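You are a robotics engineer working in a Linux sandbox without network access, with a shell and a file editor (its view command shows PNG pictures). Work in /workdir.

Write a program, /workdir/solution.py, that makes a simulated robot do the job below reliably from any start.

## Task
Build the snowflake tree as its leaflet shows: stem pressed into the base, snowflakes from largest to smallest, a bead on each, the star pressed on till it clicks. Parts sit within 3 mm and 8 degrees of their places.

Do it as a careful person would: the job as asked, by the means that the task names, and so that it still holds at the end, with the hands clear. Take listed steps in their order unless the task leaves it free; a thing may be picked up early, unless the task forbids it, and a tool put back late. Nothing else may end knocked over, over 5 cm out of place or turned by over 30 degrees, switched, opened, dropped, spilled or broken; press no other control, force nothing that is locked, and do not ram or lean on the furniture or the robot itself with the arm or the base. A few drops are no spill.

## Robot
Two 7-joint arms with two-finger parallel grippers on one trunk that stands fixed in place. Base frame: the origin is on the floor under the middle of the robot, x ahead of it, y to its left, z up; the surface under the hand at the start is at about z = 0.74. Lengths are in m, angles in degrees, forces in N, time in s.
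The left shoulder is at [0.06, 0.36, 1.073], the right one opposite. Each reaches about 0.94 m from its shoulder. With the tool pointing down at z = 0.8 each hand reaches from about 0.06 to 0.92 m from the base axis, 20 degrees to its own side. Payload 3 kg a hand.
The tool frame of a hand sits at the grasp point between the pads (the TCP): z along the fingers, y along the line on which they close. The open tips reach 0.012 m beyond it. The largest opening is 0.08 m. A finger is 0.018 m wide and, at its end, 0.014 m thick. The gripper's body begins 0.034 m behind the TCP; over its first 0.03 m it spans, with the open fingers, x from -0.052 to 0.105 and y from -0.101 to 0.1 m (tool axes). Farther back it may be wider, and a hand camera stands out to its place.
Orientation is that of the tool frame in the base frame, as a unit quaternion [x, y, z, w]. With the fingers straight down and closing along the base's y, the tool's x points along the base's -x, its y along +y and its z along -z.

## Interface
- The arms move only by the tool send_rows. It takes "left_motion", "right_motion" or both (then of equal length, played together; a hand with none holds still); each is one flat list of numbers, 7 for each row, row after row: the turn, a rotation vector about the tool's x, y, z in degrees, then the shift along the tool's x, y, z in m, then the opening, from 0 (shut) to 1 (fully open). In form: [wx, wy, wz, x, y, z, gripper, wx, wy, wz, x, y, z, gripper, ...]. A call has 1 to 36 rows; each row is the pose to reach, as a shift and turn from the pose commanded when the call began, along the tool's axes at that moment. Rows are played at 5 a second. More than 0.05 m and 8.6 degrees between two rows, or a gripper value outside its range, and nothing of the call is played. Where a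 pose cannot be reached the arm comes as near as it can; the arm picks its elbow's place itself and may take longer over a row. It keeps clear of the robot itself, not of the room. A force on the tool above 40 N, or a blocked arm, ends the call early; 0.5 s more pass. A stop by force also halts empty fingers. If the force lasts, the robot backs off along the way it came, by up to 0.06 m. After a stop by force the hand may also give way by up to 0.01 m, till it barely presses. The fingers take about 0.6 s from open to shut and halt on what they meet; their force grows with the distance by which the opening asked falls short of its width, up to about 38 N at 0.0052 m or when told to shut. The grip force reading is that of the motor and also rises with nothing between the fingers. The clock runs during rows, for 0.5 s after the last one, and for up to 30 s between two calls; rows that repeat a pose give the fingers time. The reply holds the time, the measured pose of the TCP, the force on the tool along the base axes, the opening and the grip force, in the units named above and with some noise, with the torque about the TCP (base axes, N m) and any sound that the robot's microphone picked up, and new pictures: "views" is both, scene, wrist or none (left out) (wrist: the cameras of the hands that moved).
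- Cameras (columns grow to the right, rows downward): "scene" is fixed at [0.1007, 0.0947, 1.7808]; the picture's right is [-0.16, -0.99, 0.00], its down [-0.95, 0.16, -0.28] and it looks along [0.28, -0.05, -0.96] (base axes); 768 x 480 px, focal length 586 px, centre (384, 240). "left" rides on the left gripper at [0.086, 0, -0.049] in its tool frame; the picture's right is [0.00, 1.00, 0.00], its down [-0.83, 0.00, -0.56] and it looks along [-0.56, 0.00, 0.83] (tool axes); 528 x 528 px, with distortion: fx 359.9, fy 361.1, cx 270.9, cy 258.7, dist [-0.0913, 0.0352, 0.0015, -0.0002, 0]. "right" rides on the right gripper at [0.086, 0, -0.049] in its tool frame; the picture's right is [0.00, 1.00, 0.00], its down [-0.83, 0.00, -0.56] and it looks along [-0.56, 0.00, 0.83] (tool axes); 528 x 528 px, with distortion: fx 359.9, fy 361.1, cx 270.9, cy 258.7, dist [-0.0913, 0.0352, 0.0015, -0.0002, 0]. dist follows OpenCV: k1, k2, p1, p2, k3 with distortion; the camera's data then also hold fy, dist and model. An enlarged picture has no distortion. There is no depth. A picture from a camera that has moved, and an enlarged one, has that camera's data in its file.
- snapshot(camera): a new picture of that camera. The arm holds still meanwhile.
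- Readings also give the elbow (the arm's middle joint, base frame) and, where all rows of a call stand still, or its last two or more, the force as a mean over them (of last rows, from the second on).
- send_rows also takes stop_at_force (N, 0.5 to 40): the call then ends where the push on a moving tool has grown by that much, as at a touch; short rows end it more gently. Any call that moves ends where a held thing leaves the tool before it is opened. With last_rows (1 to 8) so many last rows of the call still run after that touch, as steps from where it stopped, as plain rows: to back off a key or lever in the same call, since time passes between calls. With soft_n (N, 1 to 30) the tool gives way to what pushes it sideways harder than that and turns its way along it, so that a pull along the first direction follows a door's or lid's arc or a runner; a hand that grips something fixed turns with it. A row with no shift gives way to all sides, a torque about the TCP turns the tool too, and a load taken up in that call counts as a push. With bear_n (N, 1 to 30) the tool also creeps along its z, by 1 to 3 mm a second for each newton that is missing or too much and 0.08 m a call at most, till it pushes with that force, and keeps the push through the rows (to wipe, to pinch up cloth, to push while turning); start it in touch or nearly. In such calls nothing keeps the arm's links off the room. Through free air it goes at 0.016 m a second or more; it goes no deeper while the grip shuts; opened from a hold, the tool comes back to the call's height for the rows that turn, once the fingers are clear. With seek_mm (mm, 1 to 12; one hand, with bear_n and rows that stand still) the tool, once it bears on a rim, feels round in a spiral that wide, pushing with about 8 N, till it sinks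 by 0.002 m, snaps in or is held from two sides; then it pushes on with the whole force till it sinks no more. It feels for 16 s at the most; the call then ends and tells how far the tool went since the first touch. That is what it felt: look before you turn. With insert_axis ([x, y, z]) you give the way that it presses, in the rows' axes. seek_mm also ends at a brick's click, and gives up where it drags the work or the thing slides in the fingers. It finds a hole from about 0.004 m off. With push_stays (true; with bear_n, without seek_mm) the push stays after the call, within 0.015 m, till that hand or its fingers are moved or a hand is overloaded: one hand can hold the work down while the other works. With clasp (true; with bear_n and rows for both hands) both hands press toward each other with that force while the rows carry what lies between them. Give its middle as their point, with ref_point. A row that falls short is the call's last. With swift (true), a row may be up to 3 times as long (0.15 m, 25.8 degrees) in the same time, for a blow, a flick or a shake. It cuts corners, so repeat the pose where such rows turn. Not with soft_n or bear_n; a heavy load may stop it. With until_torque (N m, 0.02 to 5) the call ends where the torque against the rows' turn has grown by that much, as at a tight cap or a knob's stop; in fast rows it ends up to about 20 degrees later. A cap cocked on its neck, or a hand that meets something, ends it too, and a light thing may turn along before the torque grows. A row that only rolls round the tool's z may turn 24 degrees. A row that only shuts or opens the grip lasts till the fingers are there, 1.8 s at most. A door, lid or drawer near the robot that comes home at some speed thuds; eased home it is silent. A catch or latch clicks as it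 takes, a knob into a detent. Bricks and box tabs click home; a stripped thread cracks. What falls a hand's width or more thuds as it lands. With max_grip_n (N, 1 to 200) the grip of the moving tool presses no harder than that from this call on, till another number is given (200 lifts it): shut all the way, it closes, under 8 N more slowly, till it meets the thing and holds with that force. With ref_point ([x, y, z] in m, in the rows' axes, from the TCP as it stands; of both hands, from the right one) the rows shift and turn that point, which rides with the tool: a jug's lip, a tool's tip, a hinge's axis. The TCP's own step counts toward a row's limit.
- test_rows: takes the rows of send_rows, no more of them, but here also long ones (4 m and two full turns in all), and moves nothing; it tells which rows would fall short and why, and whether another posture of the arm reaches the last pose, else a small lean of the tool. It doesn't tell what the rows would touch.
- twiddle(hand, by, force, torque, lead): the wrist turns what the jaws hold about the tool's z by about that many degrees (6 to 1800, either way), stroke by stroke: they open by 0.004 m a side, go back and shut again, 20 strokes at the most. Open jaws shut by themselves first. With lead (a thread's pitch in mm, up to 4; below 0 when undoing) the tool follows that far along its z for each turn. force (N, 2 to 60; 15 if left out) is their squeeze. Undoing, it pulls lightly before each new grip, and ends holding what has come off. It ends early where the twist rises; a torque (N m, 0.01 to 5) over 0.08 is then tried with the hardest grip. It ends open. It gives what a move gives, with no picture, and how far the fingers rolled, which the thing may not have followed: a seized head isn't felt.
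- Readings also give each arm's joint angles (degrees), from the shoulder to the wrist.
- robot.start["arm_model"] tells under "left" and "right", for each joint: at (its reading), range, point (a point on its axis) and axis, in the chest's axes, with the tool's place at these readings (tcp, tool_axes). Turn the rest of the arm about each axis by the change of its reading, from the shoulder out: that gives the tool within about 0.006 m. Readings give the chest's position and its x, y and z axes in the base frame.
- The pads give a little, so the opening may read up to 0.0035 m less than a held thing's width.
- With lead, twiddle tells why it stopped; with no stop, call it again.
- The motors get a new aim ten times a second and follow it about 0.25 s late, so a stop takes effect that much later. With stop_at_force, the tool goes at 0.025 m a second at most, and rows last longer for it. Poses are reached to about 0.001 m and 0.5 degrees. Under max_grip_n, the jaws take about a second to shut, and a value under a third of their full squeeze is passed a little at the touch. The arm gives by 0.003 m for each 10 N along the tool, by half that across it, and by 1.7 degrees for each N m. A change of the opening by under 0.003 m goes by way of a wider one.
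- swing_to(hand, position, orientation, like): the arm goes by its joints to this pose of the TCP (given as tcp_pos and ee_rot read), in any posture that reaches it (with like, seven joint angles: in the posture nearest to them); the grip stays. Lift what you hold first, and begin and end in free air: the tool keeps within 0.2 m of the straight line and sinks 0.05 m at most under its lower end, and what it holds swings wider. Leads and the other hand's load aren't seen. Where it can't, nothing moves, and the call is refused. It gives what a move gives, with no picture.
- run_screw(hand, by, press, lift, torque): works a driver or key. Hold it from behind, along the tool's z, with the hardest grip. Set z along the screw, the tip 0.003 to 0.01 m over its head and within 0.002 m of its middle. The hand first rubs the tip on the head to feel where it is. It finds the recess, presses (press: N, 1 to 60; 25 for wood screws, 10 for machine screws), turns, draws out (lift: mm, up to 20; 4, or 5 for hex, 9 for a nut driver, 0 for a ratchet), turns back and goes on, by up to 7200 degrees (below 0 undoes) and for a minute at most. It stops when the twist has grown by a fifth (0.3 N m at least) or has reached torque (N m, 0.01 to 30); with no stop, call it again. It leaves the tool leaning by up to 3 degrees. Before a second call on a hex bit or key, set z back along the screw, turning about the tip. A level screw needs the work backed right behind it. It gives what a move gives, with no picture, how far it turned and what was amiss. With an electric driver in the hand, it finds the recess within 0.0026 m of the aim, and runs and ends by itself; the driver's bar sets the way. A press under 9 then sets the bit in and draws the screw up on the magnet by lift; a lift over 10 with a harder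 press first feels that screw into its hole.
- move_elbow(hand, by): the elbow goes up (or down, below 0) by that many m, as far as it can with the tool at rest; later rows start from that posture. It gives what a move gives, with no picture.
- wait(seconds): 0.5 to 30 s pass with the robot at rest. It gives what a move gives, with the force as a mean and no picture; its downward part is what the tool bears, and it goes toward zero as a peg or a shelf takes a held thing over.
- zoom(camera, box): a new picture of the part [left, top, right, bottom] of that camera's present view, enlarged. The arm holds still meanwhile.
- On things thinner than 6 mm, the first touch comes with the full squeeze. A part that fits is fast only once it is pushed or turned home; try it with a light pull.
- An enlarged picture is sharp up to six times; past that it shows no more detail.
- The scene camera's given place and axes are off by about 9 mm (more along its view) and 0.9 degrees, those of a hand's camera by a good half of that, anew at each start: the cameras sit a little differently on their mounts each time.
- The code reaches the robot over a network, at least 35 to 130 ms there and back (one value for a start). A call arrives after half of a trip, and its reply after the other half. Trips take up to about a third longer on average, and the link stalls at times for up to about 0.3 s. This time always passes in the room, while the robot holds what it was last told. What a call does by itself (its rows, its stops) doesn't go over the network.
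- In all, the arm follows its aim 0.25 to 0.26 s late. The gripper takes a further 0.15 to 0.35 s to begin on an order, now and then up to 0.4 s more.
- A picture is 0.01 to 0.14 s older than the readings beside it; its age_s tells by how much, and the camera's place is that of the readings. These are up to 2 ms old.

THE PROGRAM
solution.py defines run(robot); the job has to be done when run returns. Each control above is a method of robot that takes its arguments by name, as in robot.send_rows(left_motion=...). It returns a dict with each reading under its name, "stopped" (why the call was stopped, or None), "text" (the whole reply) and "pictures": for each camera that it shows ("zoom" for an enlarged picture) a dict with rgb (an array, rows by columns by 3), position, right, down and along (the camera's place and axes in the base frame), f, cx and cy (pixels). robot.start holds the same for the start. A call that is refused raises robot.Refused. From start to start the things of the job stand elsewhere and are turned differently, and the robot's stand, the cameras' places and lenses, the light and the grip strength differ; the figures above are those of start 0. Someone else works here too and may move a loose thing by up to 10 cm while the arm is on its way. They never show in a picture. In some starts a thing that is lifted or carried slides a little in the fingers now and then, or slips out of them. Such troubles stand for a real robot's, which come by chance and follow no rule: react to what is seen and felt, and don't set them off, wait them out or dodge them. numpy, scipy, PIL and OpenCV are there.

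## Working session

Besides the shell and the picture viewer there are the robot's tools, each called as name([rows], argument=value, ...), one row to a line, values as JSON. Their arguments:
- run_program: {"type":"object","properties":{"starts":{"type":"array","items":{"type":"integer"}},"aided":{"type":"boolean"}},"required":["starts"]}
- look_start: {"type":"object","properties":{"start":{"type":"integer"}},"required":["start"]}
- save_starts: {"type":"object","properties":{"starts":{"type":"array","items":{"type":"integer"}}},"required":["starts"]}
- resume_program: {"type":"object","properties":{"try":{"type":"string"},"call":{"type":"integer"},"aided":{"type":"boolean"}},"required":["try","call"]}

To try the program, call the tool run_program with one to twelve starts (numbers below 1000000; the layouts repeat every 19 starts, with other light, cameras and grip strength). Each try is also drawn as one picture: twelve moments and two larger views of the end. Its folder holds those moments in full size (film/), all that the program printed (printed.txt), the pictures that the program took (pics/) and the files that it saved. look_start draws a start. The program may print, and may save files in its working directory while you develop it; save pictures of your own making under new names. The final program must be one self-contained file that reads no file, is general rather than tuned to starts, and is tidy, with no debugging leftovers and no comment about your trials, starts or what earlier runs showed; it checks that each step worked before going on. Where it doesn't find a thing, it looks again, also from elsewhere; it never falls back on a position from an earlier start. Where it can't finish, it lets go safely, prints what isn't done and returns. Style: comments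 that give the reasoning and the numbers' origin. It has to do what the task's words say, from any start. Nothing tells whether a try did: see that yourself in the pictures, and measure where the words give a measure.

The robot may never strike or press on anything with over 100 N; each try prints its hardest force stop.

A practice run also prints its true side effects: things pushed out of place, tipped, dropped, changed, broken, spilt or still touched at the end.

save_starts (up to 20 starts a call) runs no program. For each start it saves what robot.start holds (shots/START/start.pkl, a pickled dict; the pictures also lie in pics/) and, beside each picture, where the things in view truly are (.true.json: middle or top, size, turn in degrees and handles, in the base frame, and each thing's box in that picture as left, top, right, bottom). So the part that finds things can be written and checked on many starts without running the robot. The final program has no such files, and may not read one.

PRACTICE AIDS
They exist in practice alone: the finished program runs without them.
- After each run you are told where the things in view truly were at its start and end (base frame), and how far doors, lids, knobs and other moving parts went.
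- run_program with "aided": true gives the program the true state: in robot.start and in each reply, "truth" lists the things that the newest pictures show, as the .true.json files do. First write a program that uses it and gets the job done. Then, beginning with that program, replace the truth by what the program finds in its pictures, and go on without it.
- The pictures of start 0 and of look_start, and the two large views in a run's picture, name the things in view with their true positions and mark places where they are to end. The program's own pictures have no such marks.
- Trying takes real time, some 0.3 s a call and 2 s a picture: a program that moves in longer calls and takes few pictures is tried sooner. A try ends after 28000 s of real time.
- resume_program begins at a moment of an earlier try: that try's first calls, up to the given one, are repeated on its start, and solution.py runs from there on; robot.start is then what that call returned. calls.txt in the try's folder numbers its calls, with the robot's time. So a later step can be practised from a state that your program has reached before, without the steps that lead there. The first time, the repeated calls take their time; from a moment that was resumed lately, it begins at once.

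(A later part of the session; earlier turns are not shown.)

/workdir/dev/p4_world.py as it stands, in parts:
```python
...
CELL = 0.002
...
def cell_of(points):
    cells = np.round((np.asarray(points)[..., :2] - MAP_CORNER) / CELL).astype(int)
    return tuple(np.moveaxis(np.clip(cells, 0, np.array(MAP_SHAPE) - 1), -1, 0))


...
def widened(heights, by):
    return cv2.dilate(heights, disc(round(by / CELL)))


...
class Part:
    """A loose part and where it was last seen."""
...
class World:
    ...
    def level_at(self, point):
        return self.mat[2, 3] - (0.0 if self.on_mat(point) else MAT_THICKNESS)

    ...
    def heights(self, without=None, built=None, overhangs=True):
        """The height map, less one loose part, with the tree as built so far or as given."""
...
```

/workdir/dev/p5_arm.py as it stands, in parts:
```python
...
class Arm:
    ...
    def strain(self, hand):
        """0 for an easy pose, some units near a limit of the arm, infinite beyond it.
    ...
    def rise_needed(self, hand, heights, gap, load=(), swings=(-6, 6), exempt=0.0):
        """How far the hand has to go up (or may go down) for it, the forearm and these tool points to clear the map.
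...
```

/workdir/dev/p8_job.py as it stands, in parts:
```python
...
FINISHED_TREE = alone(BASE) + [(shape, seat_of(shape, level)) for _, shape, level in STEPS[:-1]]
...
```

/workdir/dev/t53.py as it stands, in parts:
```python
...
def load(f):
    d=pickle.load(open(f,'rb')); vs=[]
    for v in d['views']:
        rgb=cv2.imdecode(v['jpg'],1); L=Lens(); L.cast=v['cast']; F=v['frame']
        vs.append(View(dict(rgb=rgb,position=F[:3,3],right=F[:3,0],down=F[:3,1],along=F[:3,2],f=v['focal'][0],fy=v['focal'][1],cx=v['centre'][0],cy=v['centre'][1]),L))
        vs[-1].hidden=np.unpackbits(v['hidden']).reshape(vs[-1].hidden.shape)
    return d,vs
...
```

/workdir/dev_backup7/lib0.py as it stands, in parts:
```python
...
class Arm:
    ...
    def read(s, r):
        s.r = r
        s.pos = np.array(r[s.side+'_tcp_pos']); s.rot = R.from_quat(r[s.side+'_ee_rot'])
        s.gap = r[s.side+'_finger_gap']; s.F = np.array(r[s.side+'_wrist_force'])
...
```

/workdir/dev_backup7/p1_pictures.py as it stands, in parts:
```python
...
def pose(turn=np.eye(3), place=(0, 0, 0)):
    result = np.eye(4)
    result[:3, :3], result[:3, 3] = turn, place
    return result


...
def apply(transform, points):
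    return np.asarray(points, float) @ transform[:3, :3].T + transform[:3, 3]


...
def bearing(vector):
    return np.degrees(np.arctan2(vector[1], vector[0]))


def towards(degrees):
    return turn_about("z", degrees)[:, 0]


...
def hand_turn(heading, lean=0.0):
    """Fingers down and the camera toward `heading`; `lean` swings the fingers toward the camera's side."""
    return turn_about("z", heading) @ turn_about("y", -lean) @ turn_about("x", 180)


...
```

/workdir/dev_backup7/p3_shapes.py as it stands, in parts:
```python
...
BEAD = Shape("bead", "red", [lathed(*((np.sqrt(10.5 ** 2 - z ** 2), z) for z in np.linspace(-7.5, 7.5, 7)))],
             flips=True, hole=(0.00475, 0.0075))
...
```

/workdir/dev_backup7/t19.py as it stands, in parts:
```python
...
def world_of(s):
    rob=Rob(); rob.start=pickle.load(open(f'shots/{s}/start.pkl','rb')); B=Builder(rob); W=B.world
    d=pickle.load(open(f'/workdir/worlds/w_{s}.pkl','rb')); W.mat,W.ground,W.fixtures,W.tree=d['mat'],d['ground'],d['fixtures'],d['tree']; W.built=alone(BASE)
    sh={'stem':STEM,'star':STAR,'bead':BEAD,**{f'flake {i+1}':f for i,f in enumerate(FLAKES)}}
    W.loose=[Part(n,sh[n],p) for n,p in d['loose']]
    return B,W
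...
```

```bash
cd /workdir; cat dev/head.py dev/p4_world.py
```

```text
"""Build the snowflake tree as its leaflet shows.

The hand cameras are calibrated on the mat's grid and every part is located by fitting its shape to the
pictures. Grips and paths are chosen against a height map of the table. Each part is looked at again just
before it is gripped, in the hand above the tree, and once it is seated; what fails a check is found
again and done over.

Lengths are in m, angles in degrees and forces in N unless a comment says otherwise.
"""
import collections
import contextlib
import functools
import itertools
import re

import cv2
import numpy as np
from scipy import ndimage
from scipy.spatial.transform import Rotation

# The workplace, as measured in calibrated pictures.
TABLE_GUESS = 0.74  # from the robot's description; the calibration finds the true height
MAT_SIZE = np.array([0.33, 0.72])
MAT_THICKNESS = 0.012
MAT_COLOUR = np.array([0.215, 0.165])  # ln(R/G) and ln(G/B) under white light
GRID_PITCH = 0.0254
LEAFLET_WIDTH, LEAFLET_HEIGHT = 0.42, 0.265  # an A3 sheet that leans back by 30 degrees; nothing here is taller
CLUTTER_HEIGHT = 0.09  # other things beside the mat, of which the label printer is the tallest
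PRINTER_OVERHANGS = np.array([(0.008, 0.008), (0.026, 0.032)])  # how far in from its sides, and out from its front


# ------------------------------------------------------------------ the table and what is on it
# Maps have one cell for each 2 mm square of the table in reach; rows run along x and columns along y.

CELL = 0.002
MAP_CORNER = np.array([0.0, -0.8])
MAP_SHAPE = (650, 800)
CELL_PLACES = np.stack(np.indices(MAP_SHAPE), axis=-1) * CELL + MAP_CORNER


def cell_of(points):
    cells = np.round((np.asarray(points)[..., :2] - MAP_CORNER) / CELL).astype(int)
    return tuple(np.moveaxis(np.clip(cells, 0, np.array(MAP_SHAPE) - 1), -1, 0))


def within(point, radius):
    return np.linalg.norm(CELL_PLACES - point[:2], axis=-1) < radius


def widened(heights, by):
    return cv2.dilate(heights, disc(round(by / CELL)))


def in_sight(points, eye, heights):
    """Which of these points are not hidden from the eye by what the map has within 15 cm of them."""
    rays = points[:, None] + unit(eye - points)[:, None] * np.geomspace(0.003, 0.15, 30)[:, None]
    return np.all(heights[cell_of(rays)] < rays[..., 2] + 0.001, axis=1)


def stamp(heights, shape, place, corner=MAP_CORNER):
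    """Raise the map to the top of each of the shape's pieces."""
    for piece in shape.pieces:
        points = apply(place, piece)
        cells = (points[:, :2] - corner) / CELL
        first = np.maximum(cells.min(axis=0).astype(int), 0)
        window = heights[tuple(map(slice, first, np.maximum(cells.max(axis=0).astype(int) + 2, first)))]
        if window.size:
            hull = cv2.convexHull(np.round((cells - first)[:, ::-1] * 16).astype(np.int32))
            mask = cv2.fillConvexPoly(np.zeros(window.shape, np.uint8), hull, 1, shift=4)
            np.maximum(window, mask * points[:, 2].max(), out=window)


WHOLE_MAP = np.s_[0:MAP_SHAPE[0], 0:MAP_SHAPE[1]]


def window_round(area, margin):
    """The part of the map that holds this area and so many cells around it."""
    return tuple(slice(max(cells.min() - margin, 0), cells.max() + margin) for cells in np.nonzero(area))


def from_above(view, colour, height, window=WHOLE_MAP):
    """The view's score for that colour on the level plane at that height, and where it shows that plane."""
    places, frame = CELL_PLACES[window], view.frame
    camera = np.array([[view.focal[0], 0, view.centre[0]], [0, view.focal[1], view.centre[1]], [0, 0, 1]])
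    plane = np.column_stack([[0, CELL, 0], [CELL, 0, 0], np.append(places[0, 0], height) - frame[:3, 3]])
    shown = (view.hidden == 0).astype(np.float32)
    layers = cv2.warpPerspective(cv2.merge([view.score(colour) * shown, shown]), camera @ frame[:3, :3].T @ plane,
                                 places.shape[1::-1], flags=cv2.INTER_LINEAR | cv2.WARP_INVERSE_MAP)
    return np.moveaxis(layers, -1, 0)


def agreement(views, colour, height, window=WHOLE_MAP):
    """Mean score over the views that show a cell: high only where the colour really lies at that height."""
    score, shown = sum(from_above(view, colour, height, window) for view in views)
    return score / np.maximum(shown, 1)


def find_mat(views, height):
    """The mat's middle and turn as a pose, or None if the views do not show all of it."""
    mask = cv2.morphologyEx((agreement(views, "mat", height) > 0.5).astype(np.uint8), cv2.MORPH_OPEN, disc(3))
    points = CELL_PLACES[largest_patch(mask > 0)]
    if len(points) * CELL ** 2 < 0.5 * MAT_SIZE.prod():
        return None
    middle, sides, turn = cv2.minAreaRect(points.astype(np.float32))
    turn = wrapped(turn + (90 if sides[0] > sides[1] else 0), 180)
    return pose(turn_about("z", turn), [*middle, height]) if abs(np.sort(sides) - MAT_SIZE).max() < 0.06 else None


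def find_leaflet(taken, area):
    """The middle of the leaflet's foot as a pose, x to the rear: the best straight edge of its width. Or None."""
    half = round(LEAFLET_WIDTH / 2 / CELL) + 12
    window = window_round(area, half)
    offsets = (np.stack(np.indices((2 * half + 1,) * 2), axis=-1) - half) * CELL
    best, foot = 0.5, None  # a clean edge gives 1
    for turn in np.arange(-35, 35, 0.5):
        behind, along = np.moveaxis(offsets @ turn_about("z", turn)[:2, :2], -1, 0)
        inside = (abs(behind - 0.01) < 0.01) & (abs(along) < LEAFLET_WIDTH / 2)
        around = (abs(behind) < 0.02) & (abs(along) < LEAFLET_WIDTH / 2 + 0.02) & ~inside
        match = cv2.filter2D(taken[window], cv2.CV_32F, inside / inside.sum() - around / around.sum()) * area[window]
        if match.max() > best:
            spot = CELL_PLACES[window].reshape(-1, 2)[np.argmax(match)]
            best, foot = match.max(), pose(turn_about("z", turn), [*spot, 0])
    return foot


def map_ground(views, mat):
    """Heights of the table, the mat and what stands beside it; and the same without what juts out of the printer."""
    table = mat[2, 3] - MAT_THICKNESS
    ahead, aside = np.moveaxis((CELL_PLACES - mat[:2, 3]) @ mat[:2, :2], -1, 0)
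    off_mat = np.maximum(abs(ahead) - MAT_SIZE[0] / 2, abs(aside) - MAT_SIZE[1] / 2)
    # A cell that any view shows as bare table has nothing on it. Of the others, the leaflets and the printer
    # are grey or white. Before the mat there is only the table's edge.
    bare = functools.reduce(np.maximum, (from_above(view, "table", table)[0] for view in views)) > 0.5
    taken = ~bare & (agreement(views, "white", table) > 0.3) & (off_mat > 0.003) & (ahead > -MAT_SIZE[0] / 2)
    taken = cv2.morphologyEx(taken.astype(np.uint8), cv2.MORPH_OPEN, disc(2))
    taken = cv2.morphologyEx(taken, cv2.MORPH_CLOSE, disc(4))
    foot = find_leaflet(taken, (ahead > 0) & (off_mat < 0.2) & (abs(aside) < MAT_SIZE[1] / 2))
    # The printer stands beside the mat; what is behind it may be as tall as a leaflet.
    tall = (ahead > MAT_SIZE[0] / 2 + 0.1) | (abs(aside) < MAT_SIZE[1] / 2)
    solid = cv2.morphologyEx(taken, cv2.MORPH_OPEN, np.ones((13, 13)))  # a square, to keep the printer's corners
    printer = cv2.dilate(solid * ~tall, np.ones((5, 3)))  # blur and shade take 4 mm off its front and 2 mm off a side
    rise = (solid | printer) * np.where(tall, LEAFLET_HEIGHT, CLUTTER_HEIGHT)
    if foot is not None:  # it is some 6 mm thick, and hides the table behind it and a wedge at each side
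        behind, along = np.moveaxis((CELL_PLACES - foot[:2, 3]) @ foot[:2, :2], -1, 0)
        beside = abs(along) - LEAFLET_WIDTH / 2
        rise[(behind > -0.02) & (beside < 0.02 + 2 * behind) & (beside < 0.1)] = 0
        sheet = (behind > -0.001) & (beside < 0.003)
        rise[sheet] = np.minimum(0.006 + behind[sheet] * np.tan(np.radians(60)), LEAFLET_HEIGHT)
    # The mat is mapped 1 mm small: beads lean on its edge, and a finger may graze that.
    floor = ground = (table + np.maximum(rise, (off_mat < -0.001) * MAT_THICKNESS)).astype(np.float32)
    # The table shows under the printer's tear bar and label, so these are added from their measures.
    for inset, jut in np.round(PRINTER_OVERHANGS / CELL).astype(int):
        roof = cv2.erode(np.where(printer, floor, 0), np.ones((1, 2 * inset + 1)))
        ground = np.maximum(ground, cv2.dilate(roof, np.ones((jut + 1, 1)), anchor=(0, 0)))
    return ground, floor


def rests(shape):
    """The ways a part can lie: its turn, its origin's height over the ground, and heights at which it shows.

    The kit holds flakes on 12 mm posts and the stem in a 16 mm block. A fallen stem may have its shaft or its
    collar on the base, and a fallen star may stand on two points. The last way is the flattest.
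    """
    level = np.eye(3)
    return {
        "flake": [(level, 0.014, [0.016], range(0, 60, 10)), (level, 0.002, [0.004], range(0, 60, 10))],
        "bead": [(level, 0.0075, [0.004], [0])],
        "base": [(level, 0.022, [0.022], [0])],
        "stem": [(level, 0.016, [0.06, 0.09, 0.12, 0.15], [0]),
                 (turn_about("y", 75), 0.012, [0.025, 0.04], range(0, 360, 6)),
                 (turn_about("y", 99), 0.034, [0.02], range(0, 360, 6)),
                 (turn_about("y", 93.5), 0.012, [0.007], range(0, 360, 6))],
        "star": [(level, 0.036, [0.03, 0.045], range(0, 180, 15)),
                 (turn_about("y", 72), 0.021, [0.015, 0.03], range(0, 360, 15)),
                 (turn_about("x", 90), 0.006, [0.008], range(0, 360, 15))],
    }[shape.kind]


def sightings(shape, views, world, area, count, support=0.0):
    """The `count` likeliest placings of a shape in an area of the map, from matching its plan to the colours.

    support: the height over the mat of what it lies on.
    """
    half = round(np.linalg.norm(shape.corners, axis=1).max() / CELL) + 6
    window = window_round(area, half)
    found = []
    for turn, lift, levels, yaws in rests(shape):
        evidence = np.mean([agreement(views, shape.colour, world.mat[2, 3] + support + level, window)
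                            for level in levels], axis=0)
        if shape is BEAD:  # the round corners of the other job's red card would pass for beads
            card = cv2.morphologyEx((evidence > 0.5).astype(np.uint8), cv2.MORPH_OPEN, disc(10))
            evidence *= cv2.dilate(card, disc(15)) == 0
        matches = []
        for yaw in yaws:
            plan = np.zeros((2 * half + 1,) * 2, np.float32)
            stamp(plan, shape, pose(turn_about("z", yaw) @ turn, UP * lift), np.full(2, -half * CELL))
            inside = plan > max(min(levels) - 0.005, 0)
            around = (cv2.dilate(inside.astype(np.uint8), disc(4)) > 0) & ~inside
            matches.append(cv2.filter2D(evidence, -1, inside / inside.sum() - around / around.sum()))
        best = np.max(matches, axis=0) * area[window]
        for row, column in np.argwhere((best > 0.15) & (best == cv2.dilate(best, disc(6)))):
            spot = CELL_PLACES[window][row, column]
            yaw = yaws[np.argmax([match[row, column] for match in matches])]
            found.append((best[row, column],
                          pose(turn_about("z", yaw) @ turn, [*spot, world.level_at(spot) + support + lift])))
    return [place for _, place in sorted(found, key=lambda entry: -entry[0])[:count]]


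def find_all(shape, views, world, area, wanted, support=0.0):
    """Up to `wanted` separate placings of the shape that fit the views well, best first."""
    # A bead's plan says nothing about its axis; other parts may be propped up on something.
    turns = tilts(45, 90) if shape is BEAD else tilts(15) if support else ()
    fits, doubt, heights = [], [20, 20, 20, 5, 5, 6], world.blinds()
    for seed in sightings(shape, views, world, area, wanted + 3, support):
        showing = [view for view in views if view.shows(view.project(seed[:3, 3]))]
        fits.append(fit(alone(shape), seed, showing, doubt, turns, heights=heights))
        if shape is STAR:  # only the socket tells which of its points is the top
            fits[-1] = max((fit(alone(STAR), fits[-1][0] @ pose(turn_about("y", turn)), showing, doubt, heights=heights)
                            for turn in range(0, 360, 72)), key=lambda entry: entry[1])
        if wanted == 1 and fits[-1][1] > PLAIN_FIT:
            break
    places = []
    for place, quality in sorted(fits, key=lambda entry: -entry[1]):
        sunk = apply(place, shape.corners)[:, 2].min() < world.mat[2, 3] - MAT_THICKNESS - 0.005
        if (quality > GOOD_FIT and area[cell_of(place[:3, 3])] and not sunk
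                and all(difference(place, other)[0] > 0.015 for other in places)):
            places.append(world.rested(shape, shape.upright(place)))
    return places[:wanted]


class Part:
    """A loose part and where it was last seen."""

    def __init__(self, name, shape, place):
        self.name, self.shape, self.place = name, shape, place


class World:
    """What is known of the table: the ground, the loose parts and the tree so far."""

    def __init__(self):
        self.mat = None
        self.ground = self.floor = np.full(MAP_SHAPE, TABLE_GUESS + LEAFLET_HEIGHT, np.float32)  # till it is mapped
        self.fixtures = np.zeros(MAP_SHAPE, np.float32)  # the posts and blocks that hold the parts
        self.loose = []
        self.tree = None  # the top of the base's hole, turned as the mat is
        self.sway = np.zeros(3)  # how far the stem's tip is off the upright: it has a degree of play in the base
        self.built = []  # shapes on the tree, each with its seat in the tree's frame

    @property
    def swayed_tree(self):
        return pose(turn_between(UP, unit(UP * STEM.top + self.sway)) @ self.tree[:3, :3], self.tree[:3, 3])

    def on_mat(self, points, margin=0.0):
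        local = (np.asarray(points)[..., :2] - self.mat[:2, 3]) @ self.mat[:2, :2]
        return np.all(abs(local) < MAT_SIZE / 2 + margin, axis=-1)

    def level_at(self, point):
        return self.mat[2, 3] - (0.0 if self.on_mat(point) else MAT_THICKNESS)

    def room_on_mat(self, heights):
        """For each cell, how far the bare mat extends round it on that map."""
        return ndimage.distance_transform_edt(abs(heights - self.mat[2, 3]) < 0.001) * CELL

    def forget(self, part):
        self.loose = [other for other in self.loose if other is not part]

    def rested(self, shape, place):
        """The placing made exact where it is within the fit's error of lying flat on its support."""
        doubt = {"bead": 11, "stem": 2}.get(shape.kind, 4)
        for turn, lift, _, _ in rests(shape):
            up = place[:3, :3] @ turn.T @ UP
            height = self.level_at(place[:3, 3]) + lift
            if angle_between(up, UP) < doubt and abs(place[2, 3] - height) < 0.003:
                return pose(turn_between(up, UP) @ place[:3, :3], [*place[:2, 3], height])
        return place

    def grounded(self, shape, place, eye):
        """One view tells distance poorly. Move the part along the line of sight onto the ground, if that is near."""
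        lowest = min(apply(place, shape.corners), key=lambda corner: corner[2])
        rise, sight = self.level_at(lowest) - lowest[2], place[:3, 3] - eye
        return shifted(place, sight * rise / sight[2]) if abs(rise) < 0.005 else place

    def note_fixture(self, part):
        """A part that stands clear of the ground stands on something that will stay there."""
        sizes = {"flake": (0.011, 0.020), "stem": (0.026, 0.016), "star": (0.004, 0.014)}  # radius and height
        if part.shape.kind in sizes and part.place[2, 3] > self.mat[2, 3] + 0.012:
            radius, top = sizes[part.shape.kind]
            self.fixtures[within(part.place[:3, 3], radius)] = self.mat[2, 3] + top

    def heights(self, without=None, built=None, overhangs=True):
        """The height map, less one loose part, with the tree as built so far or as given."""
        heights = np.maximum(self.ground if overhangs else self.floor, self.fixtures)
        for part in self.loose:
            if part is not without:
                stamp(heights, part.shape, part.place)
        for shape, seat in self.built if built is None else built:
            stamp(heights, shape, self.swayed_tree @ seat)
        return heights

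    def lying_on(self, part):
        """The other loose parts that lie over some of this one."""
        corners, covers = apply(part.place, part.shape.corners), []
        for other in self.loose:
            if other.place[2, 3] > part.place[2, 3] + 0.001 and apart(other.place[:3, 3], part.place[:3, 3]) < 0.12:
                tops = np.zeros(MAP_SHAPE, np.float32)
                stamp(tops, other.shape, other.place)
                if np.any(tops[cell_of(corners)] > corners[:, 2]):
                    covers.append(other)
        return covers

    def blinds(self, part=None):
        """What may hide that part from a camera: the height map without it, widened by the map's error."""
        return widened(self.heights(part), CELL)
```

```bash
cd /workdir; cat dev/p5_arm.py; cat dev/t57.py; cat dev/exp2.py; cat dev/t54.py
```

```text
# ------------------------------------------------------------------ the arms
# The hand's measures are in mm in the tool frame, from the robot's description and from side views.

PAD_MIDDLE = 0.003  # beyond the TCP
FULL_OPENING = 0.08
TOUCH = 3  # N; the force readings scatter by 1 N
UPPER_ARM, FOREARM, WRIST_OFFSET, WRIST_HEIGHT = 0.327, 0.393, 0.088, 0.207  # from start["arm_model"]
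HAND_BOXES = [
    box((-21, 21), (-103, 103), (-75, -34)),  # palm
    box((-32, 32), (-105, 105), (-108, -75)),  # back of the hand
    box((-53, -21), (-18, 18), (-86, -44)),  # box on the side away from the camera
    apply(pose(turn_about("y", -34), [0.086, 0, -0.049]), box((-12, 12), (-13, 13), (-26, -2))),  # camera
    apply(pose(turn_about("y", -21), [0.026, 0, -0.089]), box((0, 62), (-5, 5), (-10, 0))),  # its rod
]


class Mishap(Exception):
    """A step did not work; it can be done over after a new look."""


class GiveUp(Exception):
    """The job cannot go on."""


class Load:
    """A part in the fingers, with its placing in the tool frame, its width, and where the hand took it."""

    def __init__(self, part, placing, gap, taken_at):
        self.name, self.shape, self.placing, self.gap, self.taken_at = part.name, part.shape, placing, gap, taken_at

    @property
    def held_point(self):
        """The point of the part's axis that is nearest to the middle of the pads, in the tool frame."""
        return apply(self.placing, apply(np.linalg.inv(self.placing), UP * PAD_MIDDLE) * UP)


def finger_pieces(gap):
    """Pad, slanting link and root of both fingers, as convex pieces with eight corners."""
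    link = np.array([(x, y, z) for x in (-10, 10) for pair in (((16, -24), (7, -5)), ((26, -24), (14, -5)))
                     for y, z in pair]) / 1000
    one = [box((-9, 9), (0, 14), (-5.5, 12)), link, box((-10.5, 10.5), (11, 26), (-34, -22))]
    return [(piece + [0, gap / 2, 0]) * [1, side, 1] for piece in one for side in (1, -1)]


def skin(corners, spacing):
    """Points on the faces of a piece with eight corners."""
    cube = corners.reshape(2, 2, 2, 3)
    counts = [int(np.linalg.norm(np.diff(cube, axis=axis), axis=-1).max() / spacing) + 2 for axis in range(3)]
    shares = np.array(list(itertools.product(*(np.linspace(0, 1, count) for count in counts))))
    shares = shares[np.any((shares == 0) | (shares == 1), axis=1)]
    return np.einsum("ni,nj,nk,ijkc->nc", *(np.column_stack([1 - share, share]) for share in shares.T), cube)


def tube(low, high, radius):
    """Points on a tube along z, close enough together that the stem cannot pass between them."""
    return np.vstack([ring(radius, height, int(radius * 750)) for height in np.arange(low, high, 0.008)])


@functools.lru_cache(maxsize=None)
def finger_skin(gap_mm):
    return np.vstack([skin(piece, 0.003) for piece in finger_pieces(gap_mm / 1000)])


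def wrist_frame(hand, forearm, hinge):
    """The wrist's frame for these directions: y along its hinge, toward the arm's left, and z up the forearm."""
    tool = hand[:3, 2]
    place = hand[:3, 3] - WRIST_HEIGHT * tool - WRIST_OFFSET * unit(cross(tool, hinge))
    return pose(np.column_stack([cross(forearm, hinge), hinge, -forearm]), place)


def heading_of(hand):
    """Where the hand's camera would point if the hand were stood upright."""
    return bearing(turn_between(hand[:3, 2], -UP) @ hand[:3, 0])


class Arm:
    """One arm: its readings, its camera, a rough model of its posture, and its moves."""

    def __init__(self, robot, side, readings, sounds):
        self.robot, self.side, self.readings, self.sounds = robot, side, readings, sounds
        self.sign = 1 if side == "left" else -1
        self.lens = Lens()
        self.opening = self.gap
        self.load = None
        self.leant = False
        self.mount = np.linalg.inv(self.hand) @ View(robot.start["pictures"][side], self.lens).given
        model = self.model = robot.start["arm_model"][side]
        self.chest = pose(np.array(readings["chest axes"]).T, readings["chest position"])
        self.shoulder = apply(self.chest, model["point"][1])
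        # The hand's turn against the wrist's offset with the last joint in the middle of its range.
        offset = np.subtract(model["point"][6], model["point"][5]) @ np.array(model["tool_axes"]).T
        sense = np.sign(np.dot(model["axis"][6], model["tool_axes"][2]))
        self.middle_roll = -bearing(offset) + sense * (np.mean(model["range"][6]) - model["at"][6])
        # The wrist has a handle that points along that offset in the same middle position.
        handle = apply(pose(turn_about("z", -self.middle_roll)), box((30, 92), (-24, 24), (-150, -108)))
        self.body = np.vstack([skin(piece, 0.006) for piece in HAND_BOXES + [handle]]
                              + [tube(-0.25, -0.108, 0.046)])
        # The forearm ends in a drum round the hinge that stands out 13 cm toward the other arm. With the fingers
        # at the table, that hangs lower than the stem's tip.
        drum = np.vstack([tube(-0.06, 0.14, radius) for radius in (0.058, 0.03)]) @ turn_about("x", -90).T
        bridge = skin(box((-45, 45), (30, 132), (0, 200)), 0.007)
        self.forearm = np.vstack([drum, bridge, tube(0.0, 0.26, 0.058)]) * [1, -self.sign, 1]

    @property
    def hand(self):
        return pose(Rotation.from_quat(self.readings[self.side + "_ee_rot"]).as_matrix(),
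                    self.readings[self.side + "_tcp_pos"])

    @property
    def gap(self):
        return self.readings[self.side + "_finger_gap"]

    def eye_at(self, hand):
        return apply(hand, self.mount[:3, 3])

    def posture(self, hand):
        """The arm with its elbow up: the wrist's frame, the stretch, the roll from mid range and the wrist's bend."""
        tool = hand[:3, 2]
        above = hand[:3, 3] - WRIST_HEIGHT * tool
        offset = unit((above - self.shoulder) * [1, 1, 0])
        level = cross(UP, offset)
        for _ in range(3):
            wrist = above - WRIST_OFFSET * offset
            stretch = np.linalg.norm(wrist - self.shoulder)
            cosine = (stretch ** 2 + FOREARM ** 2 - UPPER_ARM ** 2) / (2 * stretch * FOREARM)
            # The forearm's axis dips 12 degrees under the line from elbow to wrist.
            slope = np.arcsin((wrist - self.shoulder)[2] / stretch) - np.arccos(np.clip(cosine, -1, 1)) - np.radians(12)
            forearm = unit((wrist - self.shoulder) * [1, 1, 0]) * np.cos(slope) + UP * np.sin(slope)
            # The wrist's hinge lies across forearm and tool; where these are nearly in line it stays level.
            hinge = cross(forearm, tool)
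            hinge = unit(hinge * np.sign(unit(hinge) @ level + 0.3) + 0.1 * level)
            offset = unit(cross(tool, hinge))
        roll = wrapped(-bearing(offset @ hand[:3, :3]) - self.middle_roll)
        bend = np.degrees(np.arctan2(forearm @ offset, forearm @ tool))
        return wrist_frame(hand, forearm, hinge), stretch, roll, bend

    def strain(self, hand):
        """0 for an easy pose, some units near a limit of the arm, infinite beyond it.

        The arm is straight at 0.72, rolls 164 degrees each way and bends back by 33 at the wrist.
        """
        _, stretch, roll, bend = self.posture(hand)
        if not (0.2 < stretch < 0.713 and abs(roll) < 152 and bend > -22):
            return np.inf
        return 4 * (ramp(stretch, 0.66, 0.713) + ramp(abs(roll), 110, 152) + ramp(bend, 20, -22))

    def rise_needed(self, hand, heights, gap, load=(), swings=(-6, 6), exempt=0.0):
        """How far the hand has to go up (or may go down) for it, the forearm and these tool points to clear the map.

        swings: how far round the tool's axis the wrist may be from where it is with the elbow right up.
        exempt: how much of the fingers' ends is left out.
        """
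        wrist = np.linalg.inv(hand) @ self.posture(hand)[0]
        forearms = [apply(hand @ pose(turn_about("z", swing)) @ wrist, self.forearm) for swing in swings]
        fingers = finger_skin(round(gap * 1000)) - UP * exempt
        points = np.vstack([apply(hand, np.vstack([self.body, fingers, *load])), *forearms])
        return float(np.max(heights[cell_of(points)] - points[:, 2]))

    def forearm_clears(self, hand, heights):
        """Whether the forearm, turned as the joints now read, clears the map once the hand is lowered to that pose."""
        turn, axes = self.chest[:3, :3], np.array(self.model["axis"])
        changes = np.subtract(self.readings[self.side + "_joint angles"], self.model["at"])
        for axis, change in zip(axes[:5], changes):
            turn = turn @ turn_by(axis * np.radians(change))
        points = apply(wrist_frame(hand, -self.sign * turn @ axes[4], turn @ axes[5]), self.forearm)
        return np.all(widened(heights, 0.004)[cell_of(points)] < points[:, 2])

    def glide(self, start, end, step, angle=6):
        """Poses after `start` up to `end`, so far apart at most, turning the way that the last joint allows."""
        headings = np.array([heading_of(start), heading_of(end)])
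        sweep = bearing(end[:3, 3] - self.shoulder) - bearing(start[:3, 3] - self.shoulder)
        expected = sweep - (self.posture(end)[2] - self.posture(start)[2])
        swing = expected + wrapped(headings[1] - headings[0] - expected)
        first, last = (turn_about("z", -heading) @ hand[:3, :3] for heading, hand in zip(headings, (start, end)))
        tilt = Rotation.from_matrix(last @ first.T).as_rotvec()
        shift = end[:3, 3] - start[:3, 3]
        count = int(max(np.linalg.norm(shift) / step, (abs(swing) + np.degrees(np.linalg.norm(tilt))) / angle)) + 1
        return [pose(turn_about("z", headings[0] + swing * share) @ turn_by(tilt * share) @ first,
                     start[:3, 3] + shift * share) for share in np.arange(1, count + 1) / count]

    def rows(self, poses):
        """Rows from the measured pose. The robot adds them to its commanded pose, which works off the arm's sag."""
        steps = np.linalg.inv(self.hand) @ np.array(poses)
        turns = Rotation.from_matrix(steps[:, :3, :3]).as_rotvec(degrees=True)
        for before, turn in zip(turns, turns[1:]):
            if np.linalg.norm(turn - before) > 180:  # past half a turn the vector has to grow on, not flip round
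                turn -= 360 * unit(turn)
        rows = np.column_stack([turns, steps[:, :3, 3], np.full(len(steps), min(self.opening / FULL_OPENING, 1.0))])
        return {self.side + "_motion": rows.ravel().tolist()}

    def reaches(self, *poses):
        """The robot's own verdict on going through these poses."""
        path = [self.hand]
        for end in poses:
            path += self.glide(path[-1], end, 1.0, 60)
        return "fall short" not in self.robot.test_rows(**self.rows(path[1:]))["text"]

    def send(self, poses, **options):
        """Play the poses. Returns why the arm stopped short, or None; raises Mishap if the load is lost."""
        for first in range(0, len(poses), 20):  # 20 rows stay under half a turn from where their call began
            shift, turn = difference(self.hand, poses[first])
            if shift > 0.049 or turn > 8.5:
                return "it fell behind"
            reply = self.robot.send_rows(**self.rows(poses[first:first + 20]), **options)
            self.readings.update(reply)
            self.sounds += re.findall("snap|click|pop", " ".join(re.findall("heard:.*", reply["text"])))
            self.leant = "leant on" in reply["text"]
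            if self.load and (reply["stopped"] or self.gap < self.load.gap - 0.002):
                self.readings.update(self.robot.wait(seconds=1))  # empty fingers take a second to shut
                self.load.gap = self.gap
                if self.gap < 0.002:
                    self.load = None
                    raise Mishap("it slipped out of the fingers")
            if reply["stopped"]:
                return reply["stopped"]
        return None

    def line(self, end, step=0.02, **options):
        """A straight move in rows of this length. The last row is repeated for the arm to come to rest."""
        return self.send(self.glide(self.hand, end, step) + [end], **options)

    def feel_to(self, end, step):
        """A straight move that ends at a touch; one that is not felt again at a second go was only noise."""
        return self.line(end, step, stop_at_force=TOUCH) and self.line(end, step, stop_at_force=TOUCH)

    def settle(self, end, near=0.001):
        """Go there and work off what the joints' friction leaves, which is up to 2 mm."""
        for _ in range(3):
            if np.any(np.array(difference(self.hand, end)) > (near, 0.7)):
                self.line(end)

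    def raise_elbow(self, unless_within):
        """The elbow creeps sideways from move to move, and the posture model holds only while it is up."""
        sideways = unit(cross(UP, self.posture(self.hand)[0][:3, 3] - self.shoulder))
        if abs(sideways @ (self.readings[self.side + "_elbow"] - self.shoulder)) > unless_within:
            self.readings.update(self.robot.move_elbow(hand=self.side, by=0.3))

    @property
    def wound_up(self):
        """Under an upright upper arm the first and third joints wind up against each other."""
        return abs(self.readings[self.side + "_joint angles"][0]) > 70

    def unwind(self):
        """Swing back to the posture of the start. That takes much free air round the hand."""
        with contextlib.suppress(self.robot.Refused):
            self.readings.update(self.robot.swing_to(
                hand=self.side, position=self.readings[self.side + "_tcp_pos"],
                orientation=self.readings[self.side + "_ee_rot"], like=self.robot.start[self.side + "_joint angles"]))

    def travel(self, end, heights, then_down=0.0):
        """Go to a pose as low as 25 mm of room under and around arm and load allow, and feel down at the end.

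        then_down: how much lower the hand is to go afterwards.
        """
        self.raise_elbow(0.05)
        path = [self.hand] + self.glide(self.hand, end, 0.015, 3.5)
        room = widened(heights, 0.025)
        load = [apply(self.load.placing, self.load.shape.corners)] if self.load else []
        # On the way, the creeping elbow swings the wrist round by up to 45 degrees.
        levels = [hand[2, 3] + max(0.0, self.rise_needed(hand, room, self.gap, load, (-45, 0, 45)) + 0.025)
                  for hand in path]
        # One hill without dips, begun a step early and ended a step late.
        levels = np.minimum(np.maximum.accumulate(levels), np.maximum.accumulate(levels[::-1])[::-1])
        levels = ndimage.maximum_filter1d(levels, 3)
        over = [shifted(hand, UP * (level - hand[2, 3])) for hand, level in zip(path, levels)]
        across = [hand for before, after in zip(over, over[1:]) for hand in self.glide(before, after, 0.02)]
        # The arm cuts corners unless their pose is repeated.
        stopped = self.send(self.glide(path[0], over[0], 0.03) + [over[0]] + across[1::2] + [over[-1]] * 2)
        lowest = shifted(end, -UP * then_down)
        if not stopped and not self.forearm_clears(lowest, heights):
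            self.raise_elbow(0.0)
            stopped = None if self.forearm_clears(lowest, heights) else "its forearm has no room"
        if not stopped and over[-1][2, 3] > end[2, 3]:
            stopped = self.feel_to(end, 0.005)
        if stopped or difference(self.hand, end)[0] > 0.012:
            raise Mishap(f"the {self.side} hand did not get to where it was sent ({stopped})")

    def set_fingers(self, opening, force=None):
        self.opening, self.load = opening, None
        self.send([self.hand] * 2, **({"max_grip_n": force} if force else {}))

    def look(self, points=None):
        """A picture of the whole view, or enlarged as far as still shows these points."""
        picture = self.robot.start["pictures"][self.side]
        size = len(picture["rgb"])
        half = size / 2
        if points is not None:
            local = apply(np.linalg.inv(self.hand @ self.mount @ self.lens.seat), points)
            pixels = local[:, :2] / np.maximum(local[:, 2:], 0.005) * picture["f"] + [picture["cx"], picture["cy"]]
            low, high = np.clip([pixels.min(axis=0), pixels.max(axis=0)], 0, size)
            half = max((high - low).max() / 2 + 20, size / 8)
        if half < 0.4 * size:
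            middle = np.clip((low + high) / 2, half, size - half)
            reply = self.robot.zoom(camera=self.side, box=np.round([*(middle - half), *(middle + half)]).tolist())
        else:
            reply = self.robot.snapshot(camera=self.side)
        self.readings.update(reply)
        view = View(reply["pictures"]["zoom" if half < 0.4 * size else self.side], self.lens)
        self.hide_in(view)
        return view

    def hide_in(self, view, pieces=()):
        """Mark the fingers, and these pieces of the hand, as hiding what lies behind them in the view."""
        margin = round(self.lens.doubt * view.pixels_per_metre(self.hand[:3, 3])) + 2
        hide(finger_pieces(self.gap) + list(pieces), self.hand, [view], margin)


exec(open('/workdir/dev/t19.py').read())
B,W=world_of(12); W.mat,W.ground,W.floor=pickle.load(open('/tmp/g69.pkl','rb')); W.loose=[]; W.built=FINISHED_TREE[:-1]
for x,y in ((.726,.417),(.73,.405),(.735,.38),(.805,.47),(.63,.449),(.64,.445)):
    bead=Part('bead',BEAD,pose(place=[x,y,W.level_at(np.array([x,y]))+.0075])); t=time.time()
    r=slides(B.arms,bead,W.heights(),W.level_at(bead.place[:3,3])); print(x,y,len(r),[(hs(p.hand),(p.end-p.hand)[:2,3].round(3),round(p.cost,1)) for p in r[:2]],'%.1fs'%(time.time()-t))

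# ======================= EXPERIMENT: a bead slid into the pocket first (not in the final file)
_sv2 = Builder.survey
def _survey2(self):
    global slides
    _sv2(self); w = self.world; goal = apply(w.mat, [.18, .33, 0])
    bead = min((p for p in w.loose if p.shape is BEAD), key=lambda p: apart(p.place[:3,3], goal))
    goal[0] = min(bead.place[0,3] + .001, w.mat[0,3] + .182); goal[1] = min(goal[1], bead.place[1,3] + .08)
    real = slides
    def fake(arms, part, heights, level):
        tips = part.place[:3,3] + UP*.0195; hand = pose(hand_turn(90, 0), tips)
        return [Plan(0, part, arms[0], hand, UP, 0, shifted(hand, (goal - tips)*[1,1,0]), 0)]
    slides = fake; _say('PUT', bead.place[:3,3], 'to', goal); self.slide_out(bead); slides = real
    _S['goal'] = goal
Builder.survey = _survey2
_po = Builder.put_on
def _put_on(self):
    if len(self.world.built) > 3: raise GiveUp('experiment over')
    w = self.world; keep = w.fixtures.copy(); others = []
    if self.steps_left[0][1] is BEAD:
        others = sorted((p for p in w.loose if p.shape is BEAD), key=lambda p: apart(p.place[:3,3], _S['goal']))[1:]
    ch = Builder.choose
    Builder.choose = lambda s, parts, t: ch(s, [p for p in parts if p not in others], t)
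    w.loose.sort(key=lambda p: p in others)
    try: _po(self)
    finally: Builder.choose = ch
Builder.put_on = _put_on
Builder.make_room = lambda s: None
Builder.move_tree_off = lambda s, p: False
_wrap('slide_out', lambda a, r: '%s' % r)
exec(open('/workdir/dev/off2.py').read())
B,views,T=replay('031_start69'); W=B.world; W.ground,W.floor=map_ground(views,W.mat); print()
W.tree=pose(W.mat[:3,:3],[.59,.07,W.mat[2,3]-BASE.bottom]); W.built=FINISHED_TREE[:-1]; B.reaches=lambda *a:True
pickle.dump((W.mat,W.ground,W.floor),open('/tmp/g69.pkl','wb'))
tg=B.tree_target(BEAD,6); half=int(sys.argv[1])
pts=[(x,y) for x in (.60,.615,.622,.63) for y in (.465,.48,.504,.53,.55)]
for x,y in pts[half::2]:
    bead=Part('bead',BEAD,pose(place=[x,y,W.level_at(np.array([x,y]))+.0075])); W.loose=[bead]; t=time.time()
    p=B.choose([bead],tg)
    print(x,y,'NONE' if p is None else '%s c%.1f %s'%(hs(p.hand),p.cost,'' if p.way_out[2]==1 else 'SLANT'),'%.0fs'%(time.time()-t),flush=True)
```

```bash
cd /workdir; cat > dev/t58.py <<'E'
exec(open('/workdir/dev/t19.py').read())
B,W=world_of(12); W.mat,W.ground,W.floor=pickle.load(open('/tmp/g69.pkl','rb')); W.loose=[]; W.built=FINISHED_TREE[:-1]
print(W.mat[:3,3], bearing(W.mat[:3,0]), W.tree[:3,3])
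H=W.heights()
for x,y in ((.726,.417),(.73,.405),(.735,.38),(.805,.47),(.63,.449),(.64,.445)):
    p=np.array([x,y]); lv=W.level_at(p)
    bare=ndimage.distance_transform_edt(abs(H-lv)<.001)*CELL
    print(x,y,'level',round(lv,4),'H',H[cell_of(p)],'bare',bare[cell_of(p)])
    part=Part('bead',BEAD,pose(place=[x,y,lv+.0075])); start=part.place[:3,3]; room=widened(H,.003)
    tips=np.append(start[:2], apply(part.place, BEAD.corners)[:, 2].max() + 0.012)
    n=0
    for length, direction in itertools.product((0.025, 0.05, 0.075), range(0, 360, 15)):
        way = towards(direction) * length
        if bare[cell_of(np.linspace(start, start + way, 20))].min() < min(BEAD.radius, bare[cell_of(start)]): continue
        n+=1
    print('  ways',n,'rise',[(h,round(B.arms[0].rise_needed(pose(hand_turn(h,0),tips),room,0.0),3),round(B.arms[0].strain(pose(hand_turn(h,0),tips)),1)) for h in range(0,360,30)])
img=np.clip((H[250:470,520:720]-.735)/.11,0,1)*255
cv2.imwrite('/tmp/m.png',cv2.resize(img[::-1,::-1].astype(np.uint8),None,fx=4,fy=4,interpolation=cv2.INTER_NEAREST))
E
ls /tmp/g69.pkl && python dev/t58.py; cat dev/t19.py | head -40
```

```text
/tmp/g69.pkl
[0.5505 0.0695 0.7514] 0.05322803026590363 [0.5901 0.0701 0.7731]
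0.726 0.417 level 0.7394 H 0.73938036 bare 0.012
  ways 27 rise [(0, 0.029, np.float32(2.8)), (30, 0.029, np.float32(0.0)), (60, 0.029, np.float32(0.0)), (90, 0.019, np.float32(0.0)), (120, 0.029, np.float32(0.0)), (150, 0.029, np.float32(0.0)), (180, 0.029, np.float32(0.0)), (210, 0.029, np.float32(0.0)), (240, 0.029, np.float32(0.0)), (270, 0.019, np.float32(1.9)), (300, 0.029, inf), (330, 0.029, inf)]
0.73 0.405 level 0.7394 H 0.73938036 bare 0.016
  ways 32 rise [(0, 0.029, np.float32(2.7)), (30, 0.029, np.float32(0.0)), (60, 0.029, np.float32(0.0)), (90, 0.019, np.float32(0.0)), (120, 0.029, np.float32(0.0)), (150, 0.029, np.float32(0.0)), (180, 0.029, np.float32(0.0)), (210, 0.029, np.float32(0.0)), (240, 0.029, np.float32(0.0)), (270, 0.019, np.float32(2.0)), (300, 0.029, inf), (330, 0.029, inf)]
0.735 0.38 level 0.7394 H 0.73938036 bare 0.022
  ways 38 rise [(0, 0.029, np.float32(2.5)), (30, 0.029, np.float32(0.0)), (60, 0.019, np.float32(0.0)), (90, 0.019, np.float32(0.0)), (120, 0.019, np.float32(0.0)), (150, 0.029, np.float32(0.0)), (180, 0.029, np.float32(0.0)), (210, 0.029, np.float32(0.0)), (240, -0.003, np.float32(0.0)), (270, -0.015, np.float32(2.2)), (300, -0.003, inf), (330, 0.029, inf)]
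0.805 0.47 level 0.7394 H 0.73938036 bare 0.014422205101855956
  ways 39 rise [(0, 0.204, np.float32(4.1)), (30, 0.163, np.float32(1.3)), (60, 0.194, np.float32(0.9)), (90, 0.194, np.float32(0.9)), (120, 0.163, np.float32(0.9)), (150, 0.204, np.float32(0.9)), (180, 0.204, np.float32(0.9)), (210, 0.163, np.float32(0.9)), (240, 0.13, np.float32(0.9)), (270, 0.075, np.float32(2.5)), (300, 0.163, inf), (330, 0.204, inf)]
0.63 0.449 level 0.7394 H 0.73938036 bare 0.02
  ways 21 rise [(0, 0.041, np.float32(3.2)), (30, 0.029, np.float32(0.4)), (60, 0.029, np.float32(0.0)), (90, 0.041, np.float32(0.0)), (120, 0.029, np.float32(0.0)), (150, 0.041, np.float32(0.0)), (180, 0.041, np.float32(0.0)), (210, 0.029, np.float32(0.0)), (240, 0.029, np.float32(0.0)), (270, 0.041, np.float32(1.5)), (300, 0.029, inf), (330, 0.041, inf)]
0.64 0.445 level 0.7394 H 0.73938036 bare 0.016
  ways 15 rise [(0, 0.029, np.float32(3.2)), (30, 0.029, np.float32(0.3)), (60, 0.029, np.float32(0.0)), (90, 0.051, np.float32(0.0)), (120, 0.046, np.float32(0.0)), (150, 0.051, np.float32(0.0)), (180, 0.029, np.float32(0.0)), (210, 0.029, np.float32(0.0)), (240, 0.029, np.float32(0.0)), (270, 0.051, np.float32(1.6)), (300, 0.046, inf), (330, 0.051, inf)]
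exec(open('/workdir/dev/off2.py').read())
def world_of(s):
    rob=Rob(); rob.start=pickle.load(open(f'shots/{s}/start.pkl','rb')); B=Builder(rob); W=B.world
    d=pickle.load(open(f'/workdir/worlds/w_{s}.pkl','rb')); W.mat,W.ground,W.fixtures,W.tree=d['mat'],d['ground'],d['fixtures'],d['tree']; W.built=alone(BASE)
    sh={'stem':STEM,'star':STAR,'bead':BEAD,**{f'flake {i+1}':f for i,f in enumerate(FLAKES)}}
    W.loose=[Part(n,sh[n],p) for n,p in d['loose']]
    return B,W
if 't19' in sys.argv[0]:
  for s in map(int,sys.argv[1:]):
    B,W=world_of(s); tg=B.tree_target(BEAD,6)
    for p in W.loose:
        if p.shape is BEAD:
            r=plans(B.arms,p,W.heights(p,FINISHED_TREE),tg)
            loc=apply(np.linalg.inv(W.mat),p.place[:3,3]); tilt=angle_between(p.place[:3,2],UP)
            if not r or r[0].cost>12 or tilt>20:
                r2=plans(B.arms,p,W.heights(p),Target(B.free_seat(BEAD,p.place[:3,3]),W.heights(),.008,(0,20,35,90)))
                f=lambda r:'%s %s c%.1f rise %.1f'%(r[0].arm.side[0],hs(r[0].hand),r[0].cost,(apply(r[0].hand,UP*.003)[2]-p.place[2,3])*1e3) if r else 'NONE'
                print(s,'loc',(loc*1e3).round(),'tilt %.0f/%.0f'%(tilt,bearing(p.place[:3,2])),f(r),'| aside',f(r2),flush=True)
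```

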